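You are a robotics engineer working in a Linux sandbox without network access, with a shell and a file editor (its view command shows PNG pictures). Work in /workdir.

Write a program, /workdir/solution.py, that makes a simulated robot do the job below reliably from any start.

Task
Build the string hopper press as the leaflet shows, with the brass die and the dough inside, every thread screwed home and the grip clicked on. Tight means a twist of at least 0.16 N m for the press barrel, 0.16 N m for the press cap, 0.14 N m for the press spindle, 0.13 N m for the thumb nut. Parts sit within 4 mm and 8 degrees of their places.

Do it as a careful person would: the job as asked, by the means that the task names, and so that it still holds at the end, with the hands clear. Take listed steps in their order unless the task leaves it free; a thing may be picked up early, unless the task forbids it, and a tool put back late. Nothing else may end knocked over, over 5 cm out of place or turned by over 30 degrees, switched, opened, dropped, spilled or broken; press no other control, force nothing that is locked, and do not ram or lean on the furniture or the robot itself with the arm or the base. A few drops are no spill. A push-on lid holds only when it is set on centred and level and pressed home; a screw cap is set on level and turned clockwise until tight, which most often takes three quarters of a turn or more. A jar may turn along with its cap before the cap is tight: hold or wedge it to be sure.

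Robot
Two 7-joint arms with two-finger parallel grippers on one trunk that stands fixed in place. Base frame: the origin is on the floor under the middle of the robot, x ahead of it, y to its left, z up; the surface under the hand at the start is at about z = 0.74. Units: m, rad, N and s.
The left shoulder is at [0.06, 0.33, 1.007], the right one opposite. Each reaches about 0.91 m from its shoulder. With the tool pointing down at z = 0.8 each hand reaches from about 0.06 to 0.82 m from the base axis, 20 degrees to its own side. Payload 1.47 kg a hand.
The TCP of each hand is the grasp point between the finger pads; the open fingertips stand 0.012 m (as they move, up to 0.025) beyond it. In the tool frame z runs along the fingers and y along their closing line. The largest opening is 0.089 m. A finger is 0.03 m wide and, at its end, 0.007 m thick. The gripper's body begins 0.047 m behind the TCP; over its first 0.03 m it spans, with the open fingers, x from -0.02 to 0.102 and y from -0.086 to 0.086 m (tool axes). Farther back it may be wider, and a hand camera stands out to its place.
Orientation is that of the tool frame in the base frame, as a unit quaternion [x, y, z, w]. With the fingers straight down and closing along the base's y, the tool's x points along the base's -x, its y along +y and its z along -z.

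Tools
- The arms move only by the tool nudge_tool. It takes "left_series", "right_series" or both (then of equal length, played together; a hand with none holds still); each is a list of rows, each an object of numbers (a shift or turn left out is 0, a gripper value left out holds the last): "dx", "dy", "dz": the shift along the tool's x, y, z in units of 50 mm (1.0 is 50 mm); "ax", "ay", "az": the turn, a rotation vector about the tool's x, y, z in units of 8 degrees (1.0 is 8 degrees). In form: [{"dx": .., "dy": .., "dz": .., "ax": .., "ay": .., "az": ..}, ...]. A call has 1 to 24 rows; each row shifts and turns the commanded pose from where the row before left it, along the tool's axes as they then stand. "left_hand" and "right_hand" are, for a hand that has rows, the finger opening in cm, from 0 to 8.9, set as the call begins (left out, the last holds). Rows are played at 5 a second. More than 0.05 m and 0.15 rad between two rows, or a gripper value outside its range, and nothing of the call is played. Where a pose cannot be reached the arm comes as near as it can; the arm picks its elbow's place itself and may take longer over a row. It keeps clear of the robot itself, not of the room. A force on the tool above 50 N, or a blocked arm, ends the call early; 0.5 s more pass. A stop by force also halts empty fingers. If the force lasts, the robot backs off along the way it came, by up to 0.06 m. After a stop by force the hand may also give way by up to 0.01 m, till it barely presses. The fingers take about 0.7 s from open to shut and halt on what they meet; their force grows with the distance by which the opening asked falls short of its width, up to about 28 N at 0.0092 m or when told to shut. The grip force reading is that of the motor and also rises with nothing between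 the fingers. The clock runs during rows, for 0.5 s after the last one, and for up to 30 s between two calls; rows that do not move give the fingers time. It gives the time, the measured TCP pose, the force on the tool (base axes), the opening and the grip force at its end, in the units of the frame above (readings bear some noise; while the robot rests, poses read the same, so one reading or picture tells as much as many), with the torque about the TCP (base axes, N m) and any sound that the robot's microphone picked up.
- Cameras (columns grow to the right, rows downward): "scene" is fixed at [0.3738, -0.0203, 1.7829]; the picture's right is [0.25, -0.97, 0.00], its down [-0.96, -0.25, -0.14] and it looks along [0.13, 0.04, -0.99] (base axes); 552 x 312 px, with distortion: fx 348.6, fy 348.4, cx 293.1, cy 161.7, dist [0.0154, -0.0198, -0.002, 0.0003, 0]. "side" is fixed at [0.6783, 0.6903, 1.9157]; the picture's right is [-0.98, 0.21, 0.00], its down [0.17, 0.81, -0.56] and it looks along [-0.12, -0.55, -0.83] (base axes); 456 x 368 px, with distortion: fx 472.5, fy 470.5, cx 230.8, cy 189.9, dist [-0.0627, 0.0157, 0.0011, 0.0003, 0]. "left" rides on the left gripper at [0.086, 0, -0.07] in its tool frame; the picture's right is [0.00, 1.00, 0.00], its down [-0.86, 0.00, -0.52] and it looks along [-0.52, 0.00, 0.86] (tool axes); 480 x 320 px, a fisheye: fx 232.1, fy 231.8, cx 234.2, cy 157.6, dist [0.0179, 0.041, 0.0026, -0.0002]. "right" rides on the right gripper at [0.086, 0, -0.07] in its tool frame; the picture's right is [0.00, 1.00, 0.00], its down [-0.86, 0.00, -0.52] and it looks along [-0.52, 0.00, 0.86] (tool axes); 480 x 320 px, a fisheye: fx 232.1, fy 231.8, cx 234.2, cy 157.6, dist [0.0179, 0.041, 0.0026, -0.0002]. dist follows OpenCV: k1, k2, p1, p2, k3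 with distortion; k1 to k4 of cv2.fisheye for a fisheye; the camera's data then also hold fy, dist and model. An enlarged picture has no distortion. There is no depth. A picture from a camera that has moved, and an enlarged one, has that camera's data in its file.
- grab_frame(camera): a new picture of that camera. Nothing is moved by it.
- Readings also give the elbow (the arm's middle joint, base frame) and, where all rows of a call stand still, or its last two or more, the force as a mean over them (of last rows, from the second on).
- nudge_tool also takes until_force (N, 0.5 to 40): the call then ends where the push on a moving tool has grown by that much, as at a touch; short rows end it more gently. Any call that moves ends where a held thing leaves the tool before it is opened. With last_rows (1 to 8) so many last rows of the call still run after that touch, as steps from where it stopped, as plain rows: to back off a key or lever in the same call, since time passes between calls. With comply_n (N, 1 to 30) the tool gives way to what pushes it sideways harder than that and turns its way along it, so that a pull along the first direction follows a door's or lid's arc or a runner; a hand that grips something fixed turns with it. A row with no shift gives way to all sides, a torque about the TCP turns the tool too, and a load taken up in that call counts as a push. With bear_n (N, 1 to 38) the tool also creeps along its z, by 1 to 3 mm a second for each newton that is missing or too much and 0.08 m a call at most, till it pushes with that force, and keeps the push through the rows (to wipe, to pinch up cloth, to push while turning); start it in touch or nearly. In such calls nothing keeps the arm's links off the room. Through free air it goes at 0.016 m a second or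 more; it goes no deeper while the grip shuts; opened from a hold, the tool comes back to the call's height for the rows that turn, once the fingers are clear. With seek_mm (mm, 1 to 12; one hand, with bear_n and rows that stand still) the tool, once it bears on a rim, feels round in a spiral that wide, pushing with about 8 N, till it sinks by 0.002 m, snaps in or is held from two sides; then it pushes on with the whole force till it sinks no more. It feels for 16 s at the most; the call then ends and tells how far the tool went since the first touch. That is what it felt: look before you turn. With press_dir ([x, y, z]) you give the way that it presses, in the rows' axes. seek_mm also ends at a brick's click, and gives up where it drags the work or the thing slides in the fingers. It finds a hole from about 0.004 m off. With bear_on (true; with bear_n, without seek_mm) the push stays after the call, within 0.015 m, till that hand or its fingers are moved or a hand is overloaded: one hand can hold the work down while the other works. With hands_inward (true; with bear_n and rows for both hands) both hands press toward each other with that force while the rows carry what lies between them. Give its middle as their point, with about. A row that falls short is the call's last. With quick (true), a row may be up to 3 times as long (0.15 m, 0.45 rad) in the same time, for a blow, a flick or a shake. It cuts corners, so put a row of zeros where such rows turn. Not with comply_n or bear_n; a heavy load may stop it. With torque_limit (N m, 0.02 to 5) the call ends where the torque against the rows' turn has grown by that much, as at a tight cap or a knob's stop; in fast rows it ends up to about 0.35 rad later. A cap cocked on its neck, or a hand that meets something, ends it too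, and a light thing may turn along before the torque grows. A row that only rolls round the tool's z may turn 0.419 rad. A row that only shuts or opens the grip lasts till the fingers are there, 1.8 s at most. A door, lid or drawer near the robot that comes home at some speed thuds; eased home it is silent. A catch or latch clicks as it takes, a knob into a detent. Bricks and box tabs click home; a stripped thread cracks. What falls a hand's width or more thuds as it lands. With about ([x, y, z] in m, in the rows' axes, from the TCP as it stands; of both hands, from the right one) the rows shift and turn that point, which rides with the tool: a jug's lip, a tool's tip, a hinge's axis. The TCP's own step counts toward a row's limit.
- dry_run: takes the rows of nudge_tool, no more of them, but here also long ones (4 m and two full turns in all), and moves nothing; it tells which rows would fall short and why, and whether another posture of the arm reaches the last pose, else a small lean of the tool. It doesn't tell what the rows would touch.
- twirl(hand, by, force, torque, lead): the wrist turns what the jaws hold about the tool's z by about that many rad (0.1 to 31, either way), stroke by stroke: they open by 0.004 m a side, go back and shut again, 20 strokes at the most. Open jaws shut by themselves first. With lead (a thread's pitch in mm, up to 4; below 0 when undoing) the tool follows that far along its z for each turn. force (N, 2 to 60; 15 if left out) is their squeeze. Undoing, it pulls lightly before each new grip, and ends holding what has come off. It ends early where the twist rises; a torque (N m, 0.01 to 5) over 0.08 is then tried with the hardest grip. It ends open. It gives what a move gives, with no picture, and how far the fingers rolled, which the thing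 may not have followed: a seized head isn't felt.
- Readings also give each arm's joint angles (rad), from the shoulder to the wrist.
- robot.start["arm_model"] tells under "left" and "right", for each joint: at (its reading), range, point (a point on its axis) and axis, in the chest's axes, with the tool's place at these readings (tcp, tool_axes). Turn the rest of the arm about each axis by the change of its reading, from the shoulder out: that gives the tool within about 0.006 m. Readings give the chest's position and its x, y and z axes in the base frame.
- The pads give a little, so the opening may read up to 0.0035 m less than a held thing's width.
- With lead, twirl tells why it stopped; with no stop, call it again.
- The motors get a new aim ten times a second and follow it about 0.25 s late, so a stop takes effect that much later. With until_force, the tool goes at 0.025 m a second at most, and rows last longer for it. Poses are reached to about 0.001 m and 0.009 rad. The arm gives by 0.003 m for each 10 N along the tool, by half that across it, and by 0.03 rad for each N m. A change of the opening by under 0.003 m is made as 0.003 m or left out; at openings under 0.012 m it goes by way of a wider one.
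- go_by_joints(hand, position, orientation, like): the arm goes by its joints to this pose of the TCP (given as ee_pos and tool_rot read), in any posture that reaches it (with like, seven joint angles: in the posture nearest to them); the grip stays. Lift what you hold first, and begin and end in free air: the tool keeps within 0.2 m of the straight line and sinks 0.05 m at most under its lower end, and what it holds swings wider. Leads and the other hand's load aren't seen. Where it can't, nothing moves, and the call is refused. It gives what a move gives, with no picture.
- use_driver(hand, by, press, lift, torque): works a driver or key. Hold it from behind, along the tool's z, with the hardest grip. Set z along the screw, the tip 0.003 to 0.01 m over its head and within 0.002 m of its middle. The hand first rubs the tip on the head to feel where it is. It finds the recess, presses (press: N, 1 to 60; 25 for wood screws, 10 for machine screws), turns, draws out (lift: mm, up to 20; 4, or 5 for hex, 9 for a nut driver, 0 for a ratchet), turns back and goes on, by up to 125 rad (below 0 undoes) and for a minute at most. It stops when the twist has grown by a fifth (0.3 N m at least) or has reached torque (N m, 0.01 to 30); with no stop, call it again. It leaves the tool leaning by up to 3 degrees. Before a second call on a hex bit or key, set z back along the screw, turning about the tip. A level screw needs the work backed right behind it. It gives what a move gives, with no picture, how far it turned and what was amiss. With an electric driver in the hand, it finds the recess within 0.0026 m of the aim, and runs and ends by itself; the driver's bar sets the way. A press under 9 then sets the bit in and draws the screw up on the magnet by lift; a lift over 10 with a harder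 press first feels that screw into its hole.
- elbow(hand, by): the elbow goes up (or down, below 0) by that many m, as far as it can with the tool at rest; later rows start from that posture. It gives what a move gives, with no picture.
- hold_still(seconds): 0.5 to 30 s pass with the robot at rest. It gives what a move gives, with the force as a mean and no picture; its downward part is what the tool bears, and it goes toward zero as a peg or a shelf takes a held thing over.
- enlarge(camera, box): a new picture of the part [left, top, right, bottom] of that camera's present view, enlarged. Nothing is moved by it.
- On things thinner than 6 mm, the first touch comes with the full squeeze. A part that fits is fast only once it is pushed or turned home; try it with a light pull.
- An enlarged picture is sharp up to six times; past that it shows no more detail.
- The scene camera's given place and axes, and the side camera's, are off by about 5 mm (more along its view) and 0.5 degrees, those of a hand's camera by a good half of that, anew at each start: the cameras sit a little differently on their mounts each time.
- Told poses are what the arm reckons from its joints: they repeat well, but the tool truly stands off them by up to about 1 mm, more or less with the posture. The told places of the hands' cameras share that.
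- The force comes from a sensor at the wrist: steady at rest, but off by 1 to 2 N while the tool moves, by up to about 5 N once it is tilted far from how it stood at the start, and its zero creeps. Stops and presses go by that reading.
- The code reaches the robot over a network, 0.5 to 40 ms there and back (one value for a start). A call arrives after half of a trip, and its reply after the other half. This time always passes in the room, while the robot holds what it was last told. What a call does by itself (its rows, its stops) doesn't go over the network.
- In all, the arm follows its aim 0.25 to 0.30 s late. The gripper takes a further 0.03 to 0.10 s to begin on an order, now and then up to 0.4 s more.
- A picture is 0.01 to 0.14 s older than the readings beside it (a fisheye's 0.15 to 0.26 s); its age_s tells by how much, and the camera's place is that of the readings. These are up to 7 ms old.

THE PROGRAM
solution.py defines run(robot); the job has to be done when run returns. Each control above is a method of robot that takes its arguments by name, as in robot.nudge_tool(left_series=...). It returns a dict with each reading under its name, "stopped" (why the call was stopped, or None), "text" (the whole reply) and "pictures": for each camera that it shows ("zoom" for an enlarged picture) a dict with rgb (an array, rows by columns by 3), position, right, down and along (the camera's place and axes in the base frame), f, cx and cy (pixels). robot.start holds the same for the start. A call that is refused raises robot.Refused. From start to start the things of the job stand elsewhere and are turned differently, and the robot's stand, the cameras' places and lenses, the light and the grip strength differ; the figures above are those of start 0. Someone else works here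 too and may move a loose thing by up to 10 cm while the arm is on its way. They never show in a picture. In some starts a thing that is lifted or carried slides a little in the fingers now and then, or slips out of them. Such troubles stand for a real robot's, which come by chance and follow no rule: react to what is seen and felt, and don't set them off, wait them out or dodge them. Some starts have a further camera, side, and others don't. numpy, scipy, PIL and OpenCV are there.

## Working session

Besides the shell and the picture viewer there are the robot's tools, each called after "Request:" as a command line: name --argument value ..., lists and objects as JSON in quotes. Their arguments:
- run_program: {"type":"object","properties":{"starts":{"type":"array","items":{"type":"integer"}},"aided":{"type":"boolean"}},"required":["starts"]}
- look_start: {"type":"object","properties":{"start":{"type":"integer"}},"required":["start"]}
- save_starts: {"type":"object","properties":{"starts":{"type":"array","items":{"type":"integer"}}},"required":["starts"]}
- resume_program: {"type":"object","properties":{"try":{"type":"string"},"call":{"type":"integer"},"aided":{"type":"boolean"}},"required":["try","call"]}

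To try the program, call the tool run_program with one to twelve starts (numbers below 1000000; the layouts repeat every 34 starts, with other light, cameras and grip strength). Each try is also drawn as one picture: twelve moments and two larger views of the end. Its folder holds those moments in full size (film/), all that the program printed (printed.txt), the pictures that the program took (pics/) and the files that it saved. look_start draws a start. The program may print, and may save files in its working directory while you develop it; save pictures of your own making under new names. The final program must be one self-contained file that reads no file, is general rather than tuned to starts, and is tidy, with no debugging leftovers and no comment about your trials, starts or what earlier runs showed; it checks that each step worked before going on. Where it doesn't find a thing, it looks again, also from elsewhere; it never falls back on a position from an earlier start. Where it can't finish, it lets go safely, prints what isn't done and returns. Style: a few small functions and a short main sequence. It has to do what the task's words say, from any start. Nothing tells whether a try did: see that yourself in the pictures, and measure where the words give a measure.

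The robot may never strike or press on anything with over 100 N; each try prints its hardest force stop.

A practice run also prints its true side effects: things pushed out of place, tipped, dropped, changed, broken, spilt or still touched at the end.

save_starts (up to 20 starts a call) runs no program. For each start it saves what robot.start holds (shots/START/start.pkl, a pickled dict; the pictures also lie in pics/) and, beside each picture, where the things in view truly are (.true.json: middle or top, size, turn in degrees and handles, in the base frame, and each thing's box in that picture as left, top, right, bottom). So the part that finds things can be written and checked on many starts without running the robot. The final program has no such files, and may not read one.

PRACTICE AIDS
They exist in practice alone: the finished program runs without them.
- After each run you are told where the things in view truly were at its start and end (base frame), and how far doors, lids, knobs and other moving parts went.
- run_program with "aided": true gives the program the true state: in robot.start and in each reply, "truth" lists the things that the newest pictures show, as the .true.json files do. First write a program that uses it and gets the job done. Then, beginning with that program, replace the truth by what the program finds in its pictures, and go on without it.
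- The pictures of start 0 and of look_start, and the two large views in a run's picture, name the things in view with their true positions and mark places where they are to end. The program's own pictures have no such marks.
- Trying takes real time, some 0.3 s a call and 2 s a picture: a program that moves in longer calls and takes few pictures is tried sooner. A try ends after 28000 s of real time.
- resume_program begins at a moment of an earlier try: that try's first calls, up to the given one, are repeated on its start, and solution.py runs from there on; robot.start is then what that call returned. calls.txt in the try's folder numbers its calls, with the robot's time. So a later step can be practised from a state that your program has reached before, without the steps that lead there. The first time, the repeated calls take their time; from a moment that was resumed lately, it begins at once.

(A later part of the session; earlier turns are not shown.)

```bash
cd /workdir && wc -l src/*.py && cat dev/hook.py
```

```text
   93 src/00_head.py
  147 src/10_shapes.py
  108 src/15_things.py
  189 src/20_vision.py
  176 src/25_find.py
  258 src/30_arm.py
  185 src/40_plan.py
  467 src/50_job.py
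 1623 total


# ---- dev hooks
import pickle, time, traceback, os
np.set_printoptions(precision=1, suppress=True, linewidth=200)
_CELL=[None]; _REC=[]; _LOG=open('log.txt','w')
def log(*a):
    print(f"[{_CELL[0].reading['t']:.0f}s #{_CELL[0].n}]",*a,file=_LOG,flush=True)
_print=print
def print(*a,**k):
    if 'file' not in k and __import__('sys').exc_info()[0] not in (None,Trouble): a=(*a,traceback.format_exc()[-700:])
    if 'file' not in k and _CELL[0]: log('PRINT',*a,[round(x.opening*1000,1) for x in _CELL[0].arms]); a=(f"[{_CELL[0].reading['t']:.0f}s #{_CELL[0].n}]",*a)
    _print(*a,**k)
_ci=Cell.__init__
def _init(s,r): s.n=0; s.truth={}; _CELL[0]=s; _ci(s,r)
Cell.__init__=_init
_cc=Cell.call
def _call(s,c,**a):
    s.n+=1
    try: r=_cc(s,c,**a)
    except s.robot.Refused as e: log('refused',c,str(e)[:150]); raise
    for t in r.get('truth',[]): s.truth[t['name']]=t
    if r.get('stopped'): log('  stop',c,r['stopped'][:60] if 'as was asked' in r['stopped'] else r['stopped'][:150])
    if 'seek_mm' in a: log('  seek',[l for l in r['text'].splitlines() if 'touch' in l])
    x=[l for l in r['text'].splitlines() if 'heard' in l or (c=='twirl' and ('rolled' in l or 'stopped' in l))]
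    if x: log('  ',x)
    if c=='enlarge': s.last=r['pictures']['zoom']['rgb']
    return r
Cell.call=_call
_look=Arm.look; _RGB={}
def _l(s,*a):
    v=_look(s,*a); v.colours=v.colours.view(_Tag); v.colours.png=cv2.imencode('.png',s.cell.last)[1]; return v
class _Tag(np.ndarray):
    def __array_wrap__(s,o,*a,**k): return np.asarray(o)
    def __getitem__(s,k): return np.asarray(s)[k]
Arm.look=_l
def _d(w): return f"{w[:3,3]*1000} tilt {angle_between(w[:3,2],Z)/DEG:.1f} yaw {np.arctan2(w[1,0],w[0,0])/DEG:.0f}"
_TN={'brass die':'brass die','barrel':'press barrel','dough':'rice dough roll','piston':'press piston','cap':'press cap','spindle':'press spindle','crank':'press crank','thumb nut':'thumb nut','grip':'crank grip','stand':'press stand'}
def _err(thing,w):
    t=_CELL[0].truth.get(_TN.get(thing.name))
    if not t or 'centre' not in t: return ''
    return f"ERR {(apply(w,thing.middle)-np.array(t['centre']))*1000}"
_fs=fit
def _keep(tag,thing,guess,where,score,views):
    _REC.append(dict(tag=tag,n=_CELL[0].n,thing=thing.name,guess=guess,where=where,score=score,truth=_CELL[0].truth.get(_TN.get(thing.name)),
      places={t.name:w for t,w in views[0].places.items()},
      views=[dict(jpg=v.colours.png,corr=v.lens.correction,board=v.lens.board_colour,told=v.told,focus=v.focus,centre=v.centre,tool=v.hand[1],opening=round(2000*v.hand[0].solids[0].high[1]*-1)) for v in views]))
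_fit=fit; _depth=[0]
def fit(thing,where,views,*a,**k):
    s,w=_fit(thing,where,views,*a,**k); who=traceback.extract_stack(limit=2)[0].name
    if who=='<genexpr>' and traceback.extract_stack(limit=3)[0].name=='measure_load': _ALT.append((s,w,views))
    if traceback.extract_stack(limit=2)[0].name=='find_stand': _FS.append(f'{s:.2f}@{(w[:2,3]*1000).round()}')
    if who in ('approach','measure_load','measure_press','calibrate'):
        log(f'  fit {who} {thing.name} {s:.2f} moved',(apply(w,thing.middle)-apply(where,thing.middle))*1000,'turned',where[:3,:3]@turn_between(where,w)/DEG,_err(thing,w)); _keep(who,thing,where,w,s,views)
    if who=='sightings' and thing in _CELL[0].places and _CELL[0].on_press(thing): _UP.append((s,thing,w,views,where))
    return s,w
_UP=[]; _ALT=[]; _FS=[]
_ml=measure_load
def _m(arm):
    _ALT.clear(); p=arm.load.part; h=arm.held
    _ml(arm); s,w,v=[a for a in _ALT if np.allclose(a[1],arm.held)][0]
    log(f'  fit measure_load {p.name} {s:.2f} moved',(apply(w,p.middle)-apply(h,p.middle))*1000,'turned',h[:3,:3]@turn_between(h,w)/DEG,_err(p,w),'truth tilt',_CELL[0].truth.get(_TN[p.name],{}).get('tilt')); _keep('measure_load',p,h,w,s,v)
measure_load=_m
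_cand=candidates
def candidates(thing,views,places,count,expected=()):
    c=_cand(thing,views,places,count,expected)
    if len(expected):
        b=max(c,key=first); log('  seen',thing.name,[round(float(x[0]),2) for x in c],_d(b[2]),'moved',(apply(b[2],thing.middle)-apply(expected[0],thing.middle))*1000,_err(thing,b[2])); _keep('inspect',thing,expected[0],b[2],b[0],views)
    elif c:
        b=max(c,key=first); _SUR.append(f'{thing.name[-5:]} {b[0]:.2f} {_err(thing,b[2])[4:]}')
        if thing is not STAR_DIE and _CELL[0].truth and norm(np.array(_CELL[0].truth.get(_TN[thing.name],{}).get('centre',[0,0,0]))-apply(b[2],thing.middle))>0.015: _keep('survey',thing,b[2],b[2],b[0],views)
    return c
_SUR=[]
def _sur(r,*a):
    s='; '.join(_SUR)+' FOUND '+str([t.name for t in r]); _SUR.clear(); return s
def _wrap(name,show=None):
    f=globals()[name]
    def g(*a,**k):
        t=time.process_time(); 
        if not show: log(name,*[x.name for x in a if hasattr(x,'name')])
        r=f(*a,**k)
        if show: log(name,*[x.name for x in a if hasattr(x,'name')],show(r,*a),f'cpu {time.process_time()-t:.0f}')
        return r
    globals()[name]=g
def _h(r,arm,part):
    if r[1] is None: return 'none'
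    g=r[1].grip; t=arm.cell.places[part]@g
    return f"cost {r[0]:.1f} w {r[1].width*1000:.0f}/{r[1].opening*1000:.0f} lean {angle_between(t[:3,2],-Z)/DEG:.0f} slant {angle_between(g[:3,2],-Z)/DEG:.0f} tip {apply(g,fingertip(r[1].width)*Z)*1000}"
for n in ('mount','set_down','set_on','screw','click','survey','clear_hands'): _wrap(n)
_wrap('plan_hold',_h); _wrap('plan_rest',lambda r,a:_d(r)); _wrap('plan_seat',lambda r,a,h:None if r is None else _d(r))
_wrap('lower',lambda r,a,g:f"{r} off {(a.held-g)[:3,3]*1000} force {a.read('contact_force')}")
_wrap('grasp',lambda r,a,h:f"w {a.opening*1000:.1f} f {a.read('grip_force')}")
_wrap('recognise',_sur)
_wrap('find_stand',lambda r,*a:(' '.join(_FS),_FS.clear())[0]+_err(STAND,r))
_insp=inspect
def inspect(arm,thing):
    _UP.clear()
    try: _insp(arm,thing)
    finally:
        if _UP: s,t,w,v,g=max(_UP,key=first); log('  upright',t.name,f'{s:.2f}',_d(w),_err(t,w)); _keep('upright',t,g,w,s,v) if thing in _CELL[0].mounted else None
_run=run
def run(robot):
    try: _run(robot)
    finally:
        pickle.dump(_REC,open('rec.pkl','wb')); log('end','MB',__import__('resource').getrusage(0).ru_maxrss//1000,[t.name for t in _CELL[0].mounted][2:])
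```

```bash
cd /workdir && cat src/00_head.py src/10_shapes.py src/15_things.py
```

```text
"""Builds the string hopper press.

The hand cameras find each thing by fitting its known shape to their pictures. The heavy stand is
slid into reach of both arms. Each part is picked (and set down again if it needs turning over),
measured in the fingers, set on by feel, screwed or clicked home, and checked by sight.
"""
import itertools
from dataclasses import dataclass, field, replace
from functools import cache, cached_property
from operator import itemgetter
from typing import NamedTuple

import cv2
import numpy as np
from scipy import ndimage
from scipy.spatial.transform import Rotation

MM = 0.001
DEG = np.pi / 180
X, Y, Z = np.eye(3)
TABLE_TOP, BOARD_TOP = 0.74, 0.75
first = itemgetter(0)


class Trouble(Exception):
    """A step that did not work."""


# ---------------------------------------------------------------- poses (4 x 4 matrices, or stacks of them)

def norm(vectors):
    return np.sqrt(np.einsum("...i,...i", vectors, vectors))


def unit(vectors):
    return vectors / (norm(vectors)[..., None] + 1e-12)


def turn(vectors):
    return Rotation.from_rotvec(vectors).as_matrix()


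def pose(place=(0, 0, 0), axes=np.eye(3)):
    result = np.zeros(np.broadcast_shapes(np.shape(place)[:-1], np.shape(axes)[:-2]) + (4, 4))
    result[..., :3, :3], result[..., :3, 3], result[..., 3, 3] = axes, place, 1
    return result


def frame(z, x=(0.8, 0.6, 0.01)):
    """Axes with this z and, as nearly as can be, this x."""
    y = unit(np.cross(z, x))
    return np.column_stack([np.cross(y, unit(z)), y, unit(z)])


def heading(angles):
    return np.stack([np.cos(angles), np.sin(angles), np.zeros_like(angles)], axis=-1)


def spins(count):
    """Turns about z, evenly spaced."""
    return pose(axes=turn(np.arange(count)[:, None] * Z * 2 * np.pi / count))


def apply(matrix, points):
    if matrix.ndim == 2:
        return points @ matrix[:3, :3].T + matrix[:3, 3]
    return points @ matrix[..., :3, :3].swapaxes(-1, -2) + matrix[..., None, :3, 3]


def inverse(matrix):
    return np.linalg.inv(matrix)


def shifted(matrix, shift):
    return pose(shift) @ matrix


def turned(matrix, vector, about):
    return pose(about, turn(vector)) @ shifted(matrix, -about)


def angle_between(a, b):
    return np.arccos(np.clip(np.sum(unit(a) * unit(b), axis=-1), -1, 1))


def turn_between(a, b):
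    """The rotation vector, in the axes of pose a, that leads to pose b."""
    return Rotation.from_matrix(a[..., :3, :3].swapaxes(-1, -2) @ b[..., :3, :3]).as_rotvec()


def spaced(a, b, step):
    """Points from a to b, at most step apart."""
    return np.linspace(a, b, int(np.ceil(np.linalg.norm(np.subtract(b, a)) / step)) + 1)


# ---------------------------------------------------------------- shapes (sizes given in mm)

def circle(radius, height, step):
    count = int(2 * np.pi * radius / step) + 1
    return radius * heading(np.arange(count) * 2 * np.pi / count) + height * Z


def straight_edge(a, b, step):
    points = spaced(a, b, step)
    return (points[1:] + points[:-1]) / 2, unit(np.diff(points, axis=0)), np.full(len(points) - 1, True)


class Lathed:
    """A solid of revolution; its profile lists (radius, height) from the bottom round to the top."""

    def __init__(self, *profile, at=(0, 0, 0)):
        self.profile, self.centre = np.array(profile) * MM, np.array(at) * MM
        self.faces = list(zip(self.profile, self.profile[1:]))
        self.hulls = [self.centre + np.vstack([circle(r, z, r / 5 + 1e-6) for r, z in face]) for face in self.faces]
        section = np.zeros(np.int32(np.max(profile, axis=0)[::-1] * 5 + 200), np.uint8)
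        cv2.fillPoly(section, [np.int32(np.array(profile) * 40 + [0, 800])], 1, shift=3)
        outside, inside = ndimage.distance_transform_edt(1 - section), ndimage.distance_transform_edt(section)
        self.table = (outside - np.maximum(inside - 1, 0)) * 0.2 * MM

    def distance(self, points):
        local = (points - self.centre) * 5000
        row, column = local[..., 2] + 100.5, norm(local[..., :2]) + 0.5
        i, j = np.clip(row, 0, len(self.table) - 1), np.minimum(column, self.table.shape[1] - 1)
        return self.table[i.astype(int), j.astype(int)] + np.hypot(row - i, column - j) / 5000

    def skin(self, step):
        return self.centre + np.vstack([circle(r, z, step) for a, b in self.faces for r, z in spaced(a, b, step)[1:]])

    def edges(self, eye, step):
        """Points on the rims and on the outline as seen from eye, the edge's direction there, and
        whether it is sharp."""
        eye = eye - self.centre
        for (before, (r, z)), (_, after) in zip(self.faces, self.faces[1:] + self.faces[:1]):
            if r > 0:
                ring, bend = circle(r, z, step), angle_between((r, z) - before, after - (r, z))
                yield self.centre + ring, unit(np.cross(Z, ring)), np.full(len(ring), bend > 0.6)
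        for (r0, z0), (r1, z1) in self.faces:
            reach = (z1 - z0) * np.hypot(eye[0], eye[1])
            lean = (z1 - z0) * r0 + (r1 - r0) * (eye[2] - z0)
            if abs(lean) < reach:
                for out in heading(np.arctan2(eye[1], eye[0]) + np.array([-1, 1]) * np.arccos(lean / reach)):
                    yield straight_edge(self.centre + r0 * out + z0 * Z, self.centre + r1 * out + z1 * Z, step)


class Block:
    """A box that spans these ranges."""

    def __init__(self, x, y, z):
        self.low, self.high = np.sort([x, y, z]).T * MM
        self.hulls = [np.array(list(itertools.product(*zip(self.low, self.high))))]

    def distance(self, points):
        beyond = np.maximum(self.low - points, points - self.high)
        return norm(np.maximum(beyond, 0)) + np.minimum(beyond.max(axis=-1), 0)

    def skin(self, step):
        points = np.array(list(itertools.product(*(spaced(a, b, step) for a, b in zip(self.low, self.high)))))
        return points[self.distance(points) > -1e-6]

    def edges(self, eye, step):
        for a, b in itertools.combinations(self.hulls[0], 2):
            if np.sum(a != b) == 1:
                yield straight_edge(a, b, step)


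@dataclass(eq=False)
class Thing:
    """A rigid shape. Its marks are shapes that only lend it edges; its leans are the ways it may
    rest, as turns (degrees) about its x and y; it looks the same in so many turns about z (0: all)."""
    name: str
    stuff: str
    solids: list
    marks: list = ()
    leans: list = ((0, 0),)
    folds: int = 0

    @cached_property
    def hull(self):
        return np.vstack([hull for solid in self.solids for hull in solid.hulls])

    @cached_property
    def hull_starts(self):
        return np.cumsum([len(hull) for solid in self.solids for hull in solid.hulls])[:-1]

    @cached_property
    def middle(self):
        return (self.hull.min(axis=0) + self.hull.max(axis=0)) / 2

    @cached_property
    def radius(self):
        return norm(self.hull - self.middle).max()

    @cached_property
    def skin(self):
        return np.vstack([solid.skin(self.radius / 4) for solid in self.solids])

    @cached_property
    def rests(self):
        return Rotation.from_euler("xy", self.leans, degrees=True).as_matrix()

    @cached_property
    def tilts(self):
        return angle_between(self.rests[:, 2], Z)

    @cached_property
    def attitudes(self):
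        """The axes with which it may rest."""
        turns = spins(4 * round(self.radius / 0.005))[:, :3, :3]
        return np.vstack([turns[:None if self.folds == 1 or lean[0] % 180 else 1] @ rest
                          for lean, rest in zip(self.leans, self.rests)])

    def distance(self, points):
        return np.min([solid.distance(points) for solid in self.solids], axis=0)

    def edges(self, eye, step):
        edges = (edge for shape in (*self.solids, *self.marks) for edge in shape.edges(eye, step))
        return map(np.concatenate, zip(*edges))

    def resting(self, axes, place):
        """The pose with these axes in which it rests on that place."""
        lowest = np.min(self.hull @ axes[..., 2, :, None], axis=-2)
        return pose(place - (axes @ self.middle) * (X + Y) - lowest * Z, axes)


def distance_to(things, points, limit=0.06):
    """How far the points are from the nearest of these things (a dict of poses), up to a limit."""
    result = np.full(points.shape[:-1], limit)
    low, high = points.reshape(-1, 3).min(axis=0, initial=9), points.reshape(-1, 3).max(axis=0, initial=-9)
    for thing, where in things.items():
        middle, reach = apply(where, thing.middle), thing.radius + limit
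        if norm(middle - np.clip(middle, low, high)) < reach:
            near = norm(points - middle) < reach
            result[near] = np.minimum(result[near], thing.distance(apply(inverse(where), points[near])))
    return result


def hidden(points, eyes, things, margin=0):
    """The share of the points that these things hide from an eye; both may come in stacks."""
    rays = points[..., None, :] + (eyes[..., None, :] - points)[..., None, :] * np.linspace(0.15, 0.95, 32)[:, None]**2
    return np.mean(distance_to(things, rays, margin + MM).min(axis=-1) < margin, axis=-1)


# ---------------------------------------------------------------- the things of the job (mm, upright)

class Band(NamedTuple):
    """A cylinder at which a part can be pinched; it may stand off the part's origin along x, and be
    pinched along x instead of y."""
    radius: float
    low: float
    high: float
    x: float = 0
    lengthwise: bool = False


@dataclass(eq=False)
class Part(Thing):
    """A part that goes onto another. Its underside meets the press at the height entry over the stand's
    foot, is lowered in the fingers to sunk, comes to rest at seat and ends at home. Meanwhile the
    fingers have to stay above its own height free. A thread is done up with so much twist (N m)."""
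    bands: list = ()
    onto: Thing = None
    entry: float = 0
    sunk: float = 0
    seat: float = 0
    home: float = 0
    free: float = -4
    pitch: float = 0
    twist: float = 0


def tilts(*degrees):
    return [(angle, 0) for angle in degrees]


TABLE = Thing("table", "wood", [Block((-2000, 2000), (-2000, 2000), (-40, 0))])
BOARD = Thing("board", "wood", [Block((-150, 150), (-300, 300), (0, 10))])
SOCKET = Thing("board's socket", "wood", [Lathed((6.5, 0), (22, 0), (22, 24), (6.5, 24), (6.5, 0), at=(85, -150, 10))])
WALLS = Thing("walls and shelf", "pale", [Block((-900, 900), (side * 790, side * 900), (0, 2000)) for side in (-1, 1)]
              + [Block((370, 900), (-900, 900), (0, 2000)), Block((160, 900), (-900, 900), (590, 2000))])
LEAFLET = Thing("leaflet", "pale", [Block((0, 100), (-212, 212), (0, 305))])
STAND = Part("stand", "iron", [
    Lathed((0, 0), (80, 0), (80, 6.3), (0, 6.3)),
    Lathed((20.3, 67), (40, 67), (40, 80), (24.3, 80), (24.3, 92), (20.3, 92), (20.3, 67))],
    bands=[Band(24.3, 80, 92)])
LEGS = Thing("stand's legs", "iron", [Lathed((0, 6), (75, 6), (75, 48), (46, 77), (0, 77))])
STAR_DIE = Thing("star die", "pale", [Lathed((0, 0), (19, 0), (19, 6.3), (23.7, 6.3), (23.7, 14), (0, 14))])

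DIE = Part("brass die", "brass", STAR_DIE.solids,
           leans=tilts(0, 25, 50, 72, 155, 180), bands=[Band(23.8, 6.3, 14), Band(19, 0, 6)],
           onto=STAND, entry=92, sunk=86, seat=86, home=86, free=6)
BARREL = Part("barrel", "brass", [
    Lathed((24.6, 0), (28.5, 0), (28.5, 18.8), (24.4, 25.2), (24.4, 85), (21.2, 85), (21.2, 20), (24.6, 20), (24.6, 0))],
    leans=tilts(0, 94, 180), bands=[Band(24.4, 26, 85), Band(28.6, 0, 18)],
    onto=DIE, entry=100, sunk=86.5, seat=86.5, home=80, pitch=1.5, twist=0.23)
DOUGH = Part("dough", "pale", [Lathed((0, 0), (17, 0), (19.8, 3), (19.8, 41), (17, 44), (0, 44))],
             leans=tilts(0, 20, 90), bands=[Band(19.8, 3, 41)],
             onto=BARREL, entry=165, sunk=145, seat=100, home=100, free=20)
PISTON = Part("piston", "brass", [Lathed((0, 0), (20.5, 0), (20.5, 5.7), (6.9, 5.7), (6.9, 19.4), (0, 19.4))],
              leans=tilts(0, 25, 50, 68, 133, 180), bands=[Band(7, 6, 19.4), Band(20.5, 0, 5.7)],
              onto=BARREL, entry=165, sunk=157, seat=144, home=144, free=8)
CAP = Part("cap", "brass", [
    Lathed((24.6, 0), (28, 0), (28, 17), (13.4, 17), (12, 19.8), (12, 33.6), (5.1, 33.6), (5.1, 12), (24.6, 12), (24.6, 0))],
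    leans=tilts(0, 25, 45, 90, 135, 180), bands=[Band(11.8, 19.5, 33), Band(28.6, 0, 17)],
    onto=BARREL, entry=165, sunk=159, seat=159, home=153, pitch=2, twist=0.23)
SPINDLE = Part("spindle", "pale", [
    Lathed((0, 1), (5.7, 1), (5.7, 40), (11.8, 40), (11.8, 52), (0, 52)), Block((-4.5, 4.5), (-4.5, 4.5), (52, 63.3)),
    Lathed((0, 63.3), (2.7, 63.3), (2.7, 74.3), (0, 74.3))],
    leans=tilts(80, 66, 105, 0), folds=4, bands=[Band(12.2, 40, 52), Band(5.7, 1, 40), Band(2.9, 63.3, 74.3)],
    onto=CAP, entry=187, sunk=177, seat=177, home=165, free=10, pitch=3, twist=0.21)
PIN = 58
CRANK = Part("crank", "brass", [
    Lathed((0, 0), (10.4, 0), (10.4, 12), (0, 12)), Block((9, 50), (-5.2, 5.2), (0, 8)),
    Lathed((0, 0), (9.4, 0), (9.4, 8), (3.8, 8), (3.8, 23), (0, 23), at=(PIN, 0, 0))],
    marks=[Block((-5.2, 5.2), (-5.2, 5.2), (11, 12))],
    leans=[*tilts(0, 25, -25, 45, -45, 90, -90), (0, 15), (0, -15), (0, 35), (0, -35), (180, -10)], folds=1,
    bands=[Band(10.4, 0, 12), Band(38.9, 0, 8, x=28.5, lengthwise=True)],
    onto=SPINDLE, entry=240.5, sunk=217, seat=217, home=217, free=0)
NUT = Part("thumb nut", "brass", [
    Lathed((0, 10), (3.2, 10), (3.2, 0.3), (9.8, 0.3), (10.8, 1.6), (10.8, 11.5), (8.1, 16.5), (0, 17.6))],
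    leans=tilts(0, 25, 90, 155, 180), bands=[Band(10.8, 1, 11.5)],
    onto=SPINDLE, entry=240.5, sunk=235, seat=235, home=229, pitch=1, twist=0.19)
GRIP = Part("grip", "red", [Lathed((0, 16), (4.2, 16), (4.2, 1), (9.4, 1), (10.4, 7), (11.1, 25.4), (9.3, 33), (0, 33))],
            leans=tilts(0, 70, 88, 110, 180), bands=[Band(11.2, 8, 27)],
            onto=CRANK, entry=241, sunk=228, seat=226, home=225, free=0)
PARTS = (DIE, BARREL, DOUGH, PISTON, CAP, SPINDLE, CRANK, NUT, GRIP)
LOOSE = (*PARTS, STAR_DIE)


def fingertip(opening):
    """How far the fingertips stand beyond the TCP."""
    return np.sqrt(0.055**2 - (opening / 2 - 0.0089)**2) - 0.030


@cache
def hand_shape(opening):
    """The gripper at an opening in whole mm, in the tool's frame, and the points that stand for it."""
    tip, half = fingertip(opening * MM) / MM, opening / 2
    fingers, bulk = [], [Block((-22, 22), (-52, 52), (-80, -44))]
    for side in (-1, 1):
        fingers += [Block((-15.5, 15.5), (side * half, side * (half + 7)), (tip - 10, tip)),
                    Block((-15.5, 15.5), (side * half, side * (half + 13)), (tip - 38, tip - 10))]
        bulk += [Block((-16, 16), (side * (half + 6), side * (half + 22)), (tip - 52, tip - 38)),
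                 Block((-8, 8), (side * (half + 15), side * (55 + 0.35 * opening)), (-75, -30))]
    behind = [Block((-58, 37), (-45, 45), (-150, -80)), Block((40, 104), (-20, 20), (-105, -50))]
    fine = np.vstack([block.skin(5.3 * MM) for block in fingers])
    coarse = np.vstack([block.skin(17 * MM) for block in bulk + behind])
    margins = np.r_[np.zeros(len(fine)), np.full(len(coarse), 5 * MM)]
    return Thing("hand", "iron", fingers + bulk), np.vstack([fine, coarse]), margins
```

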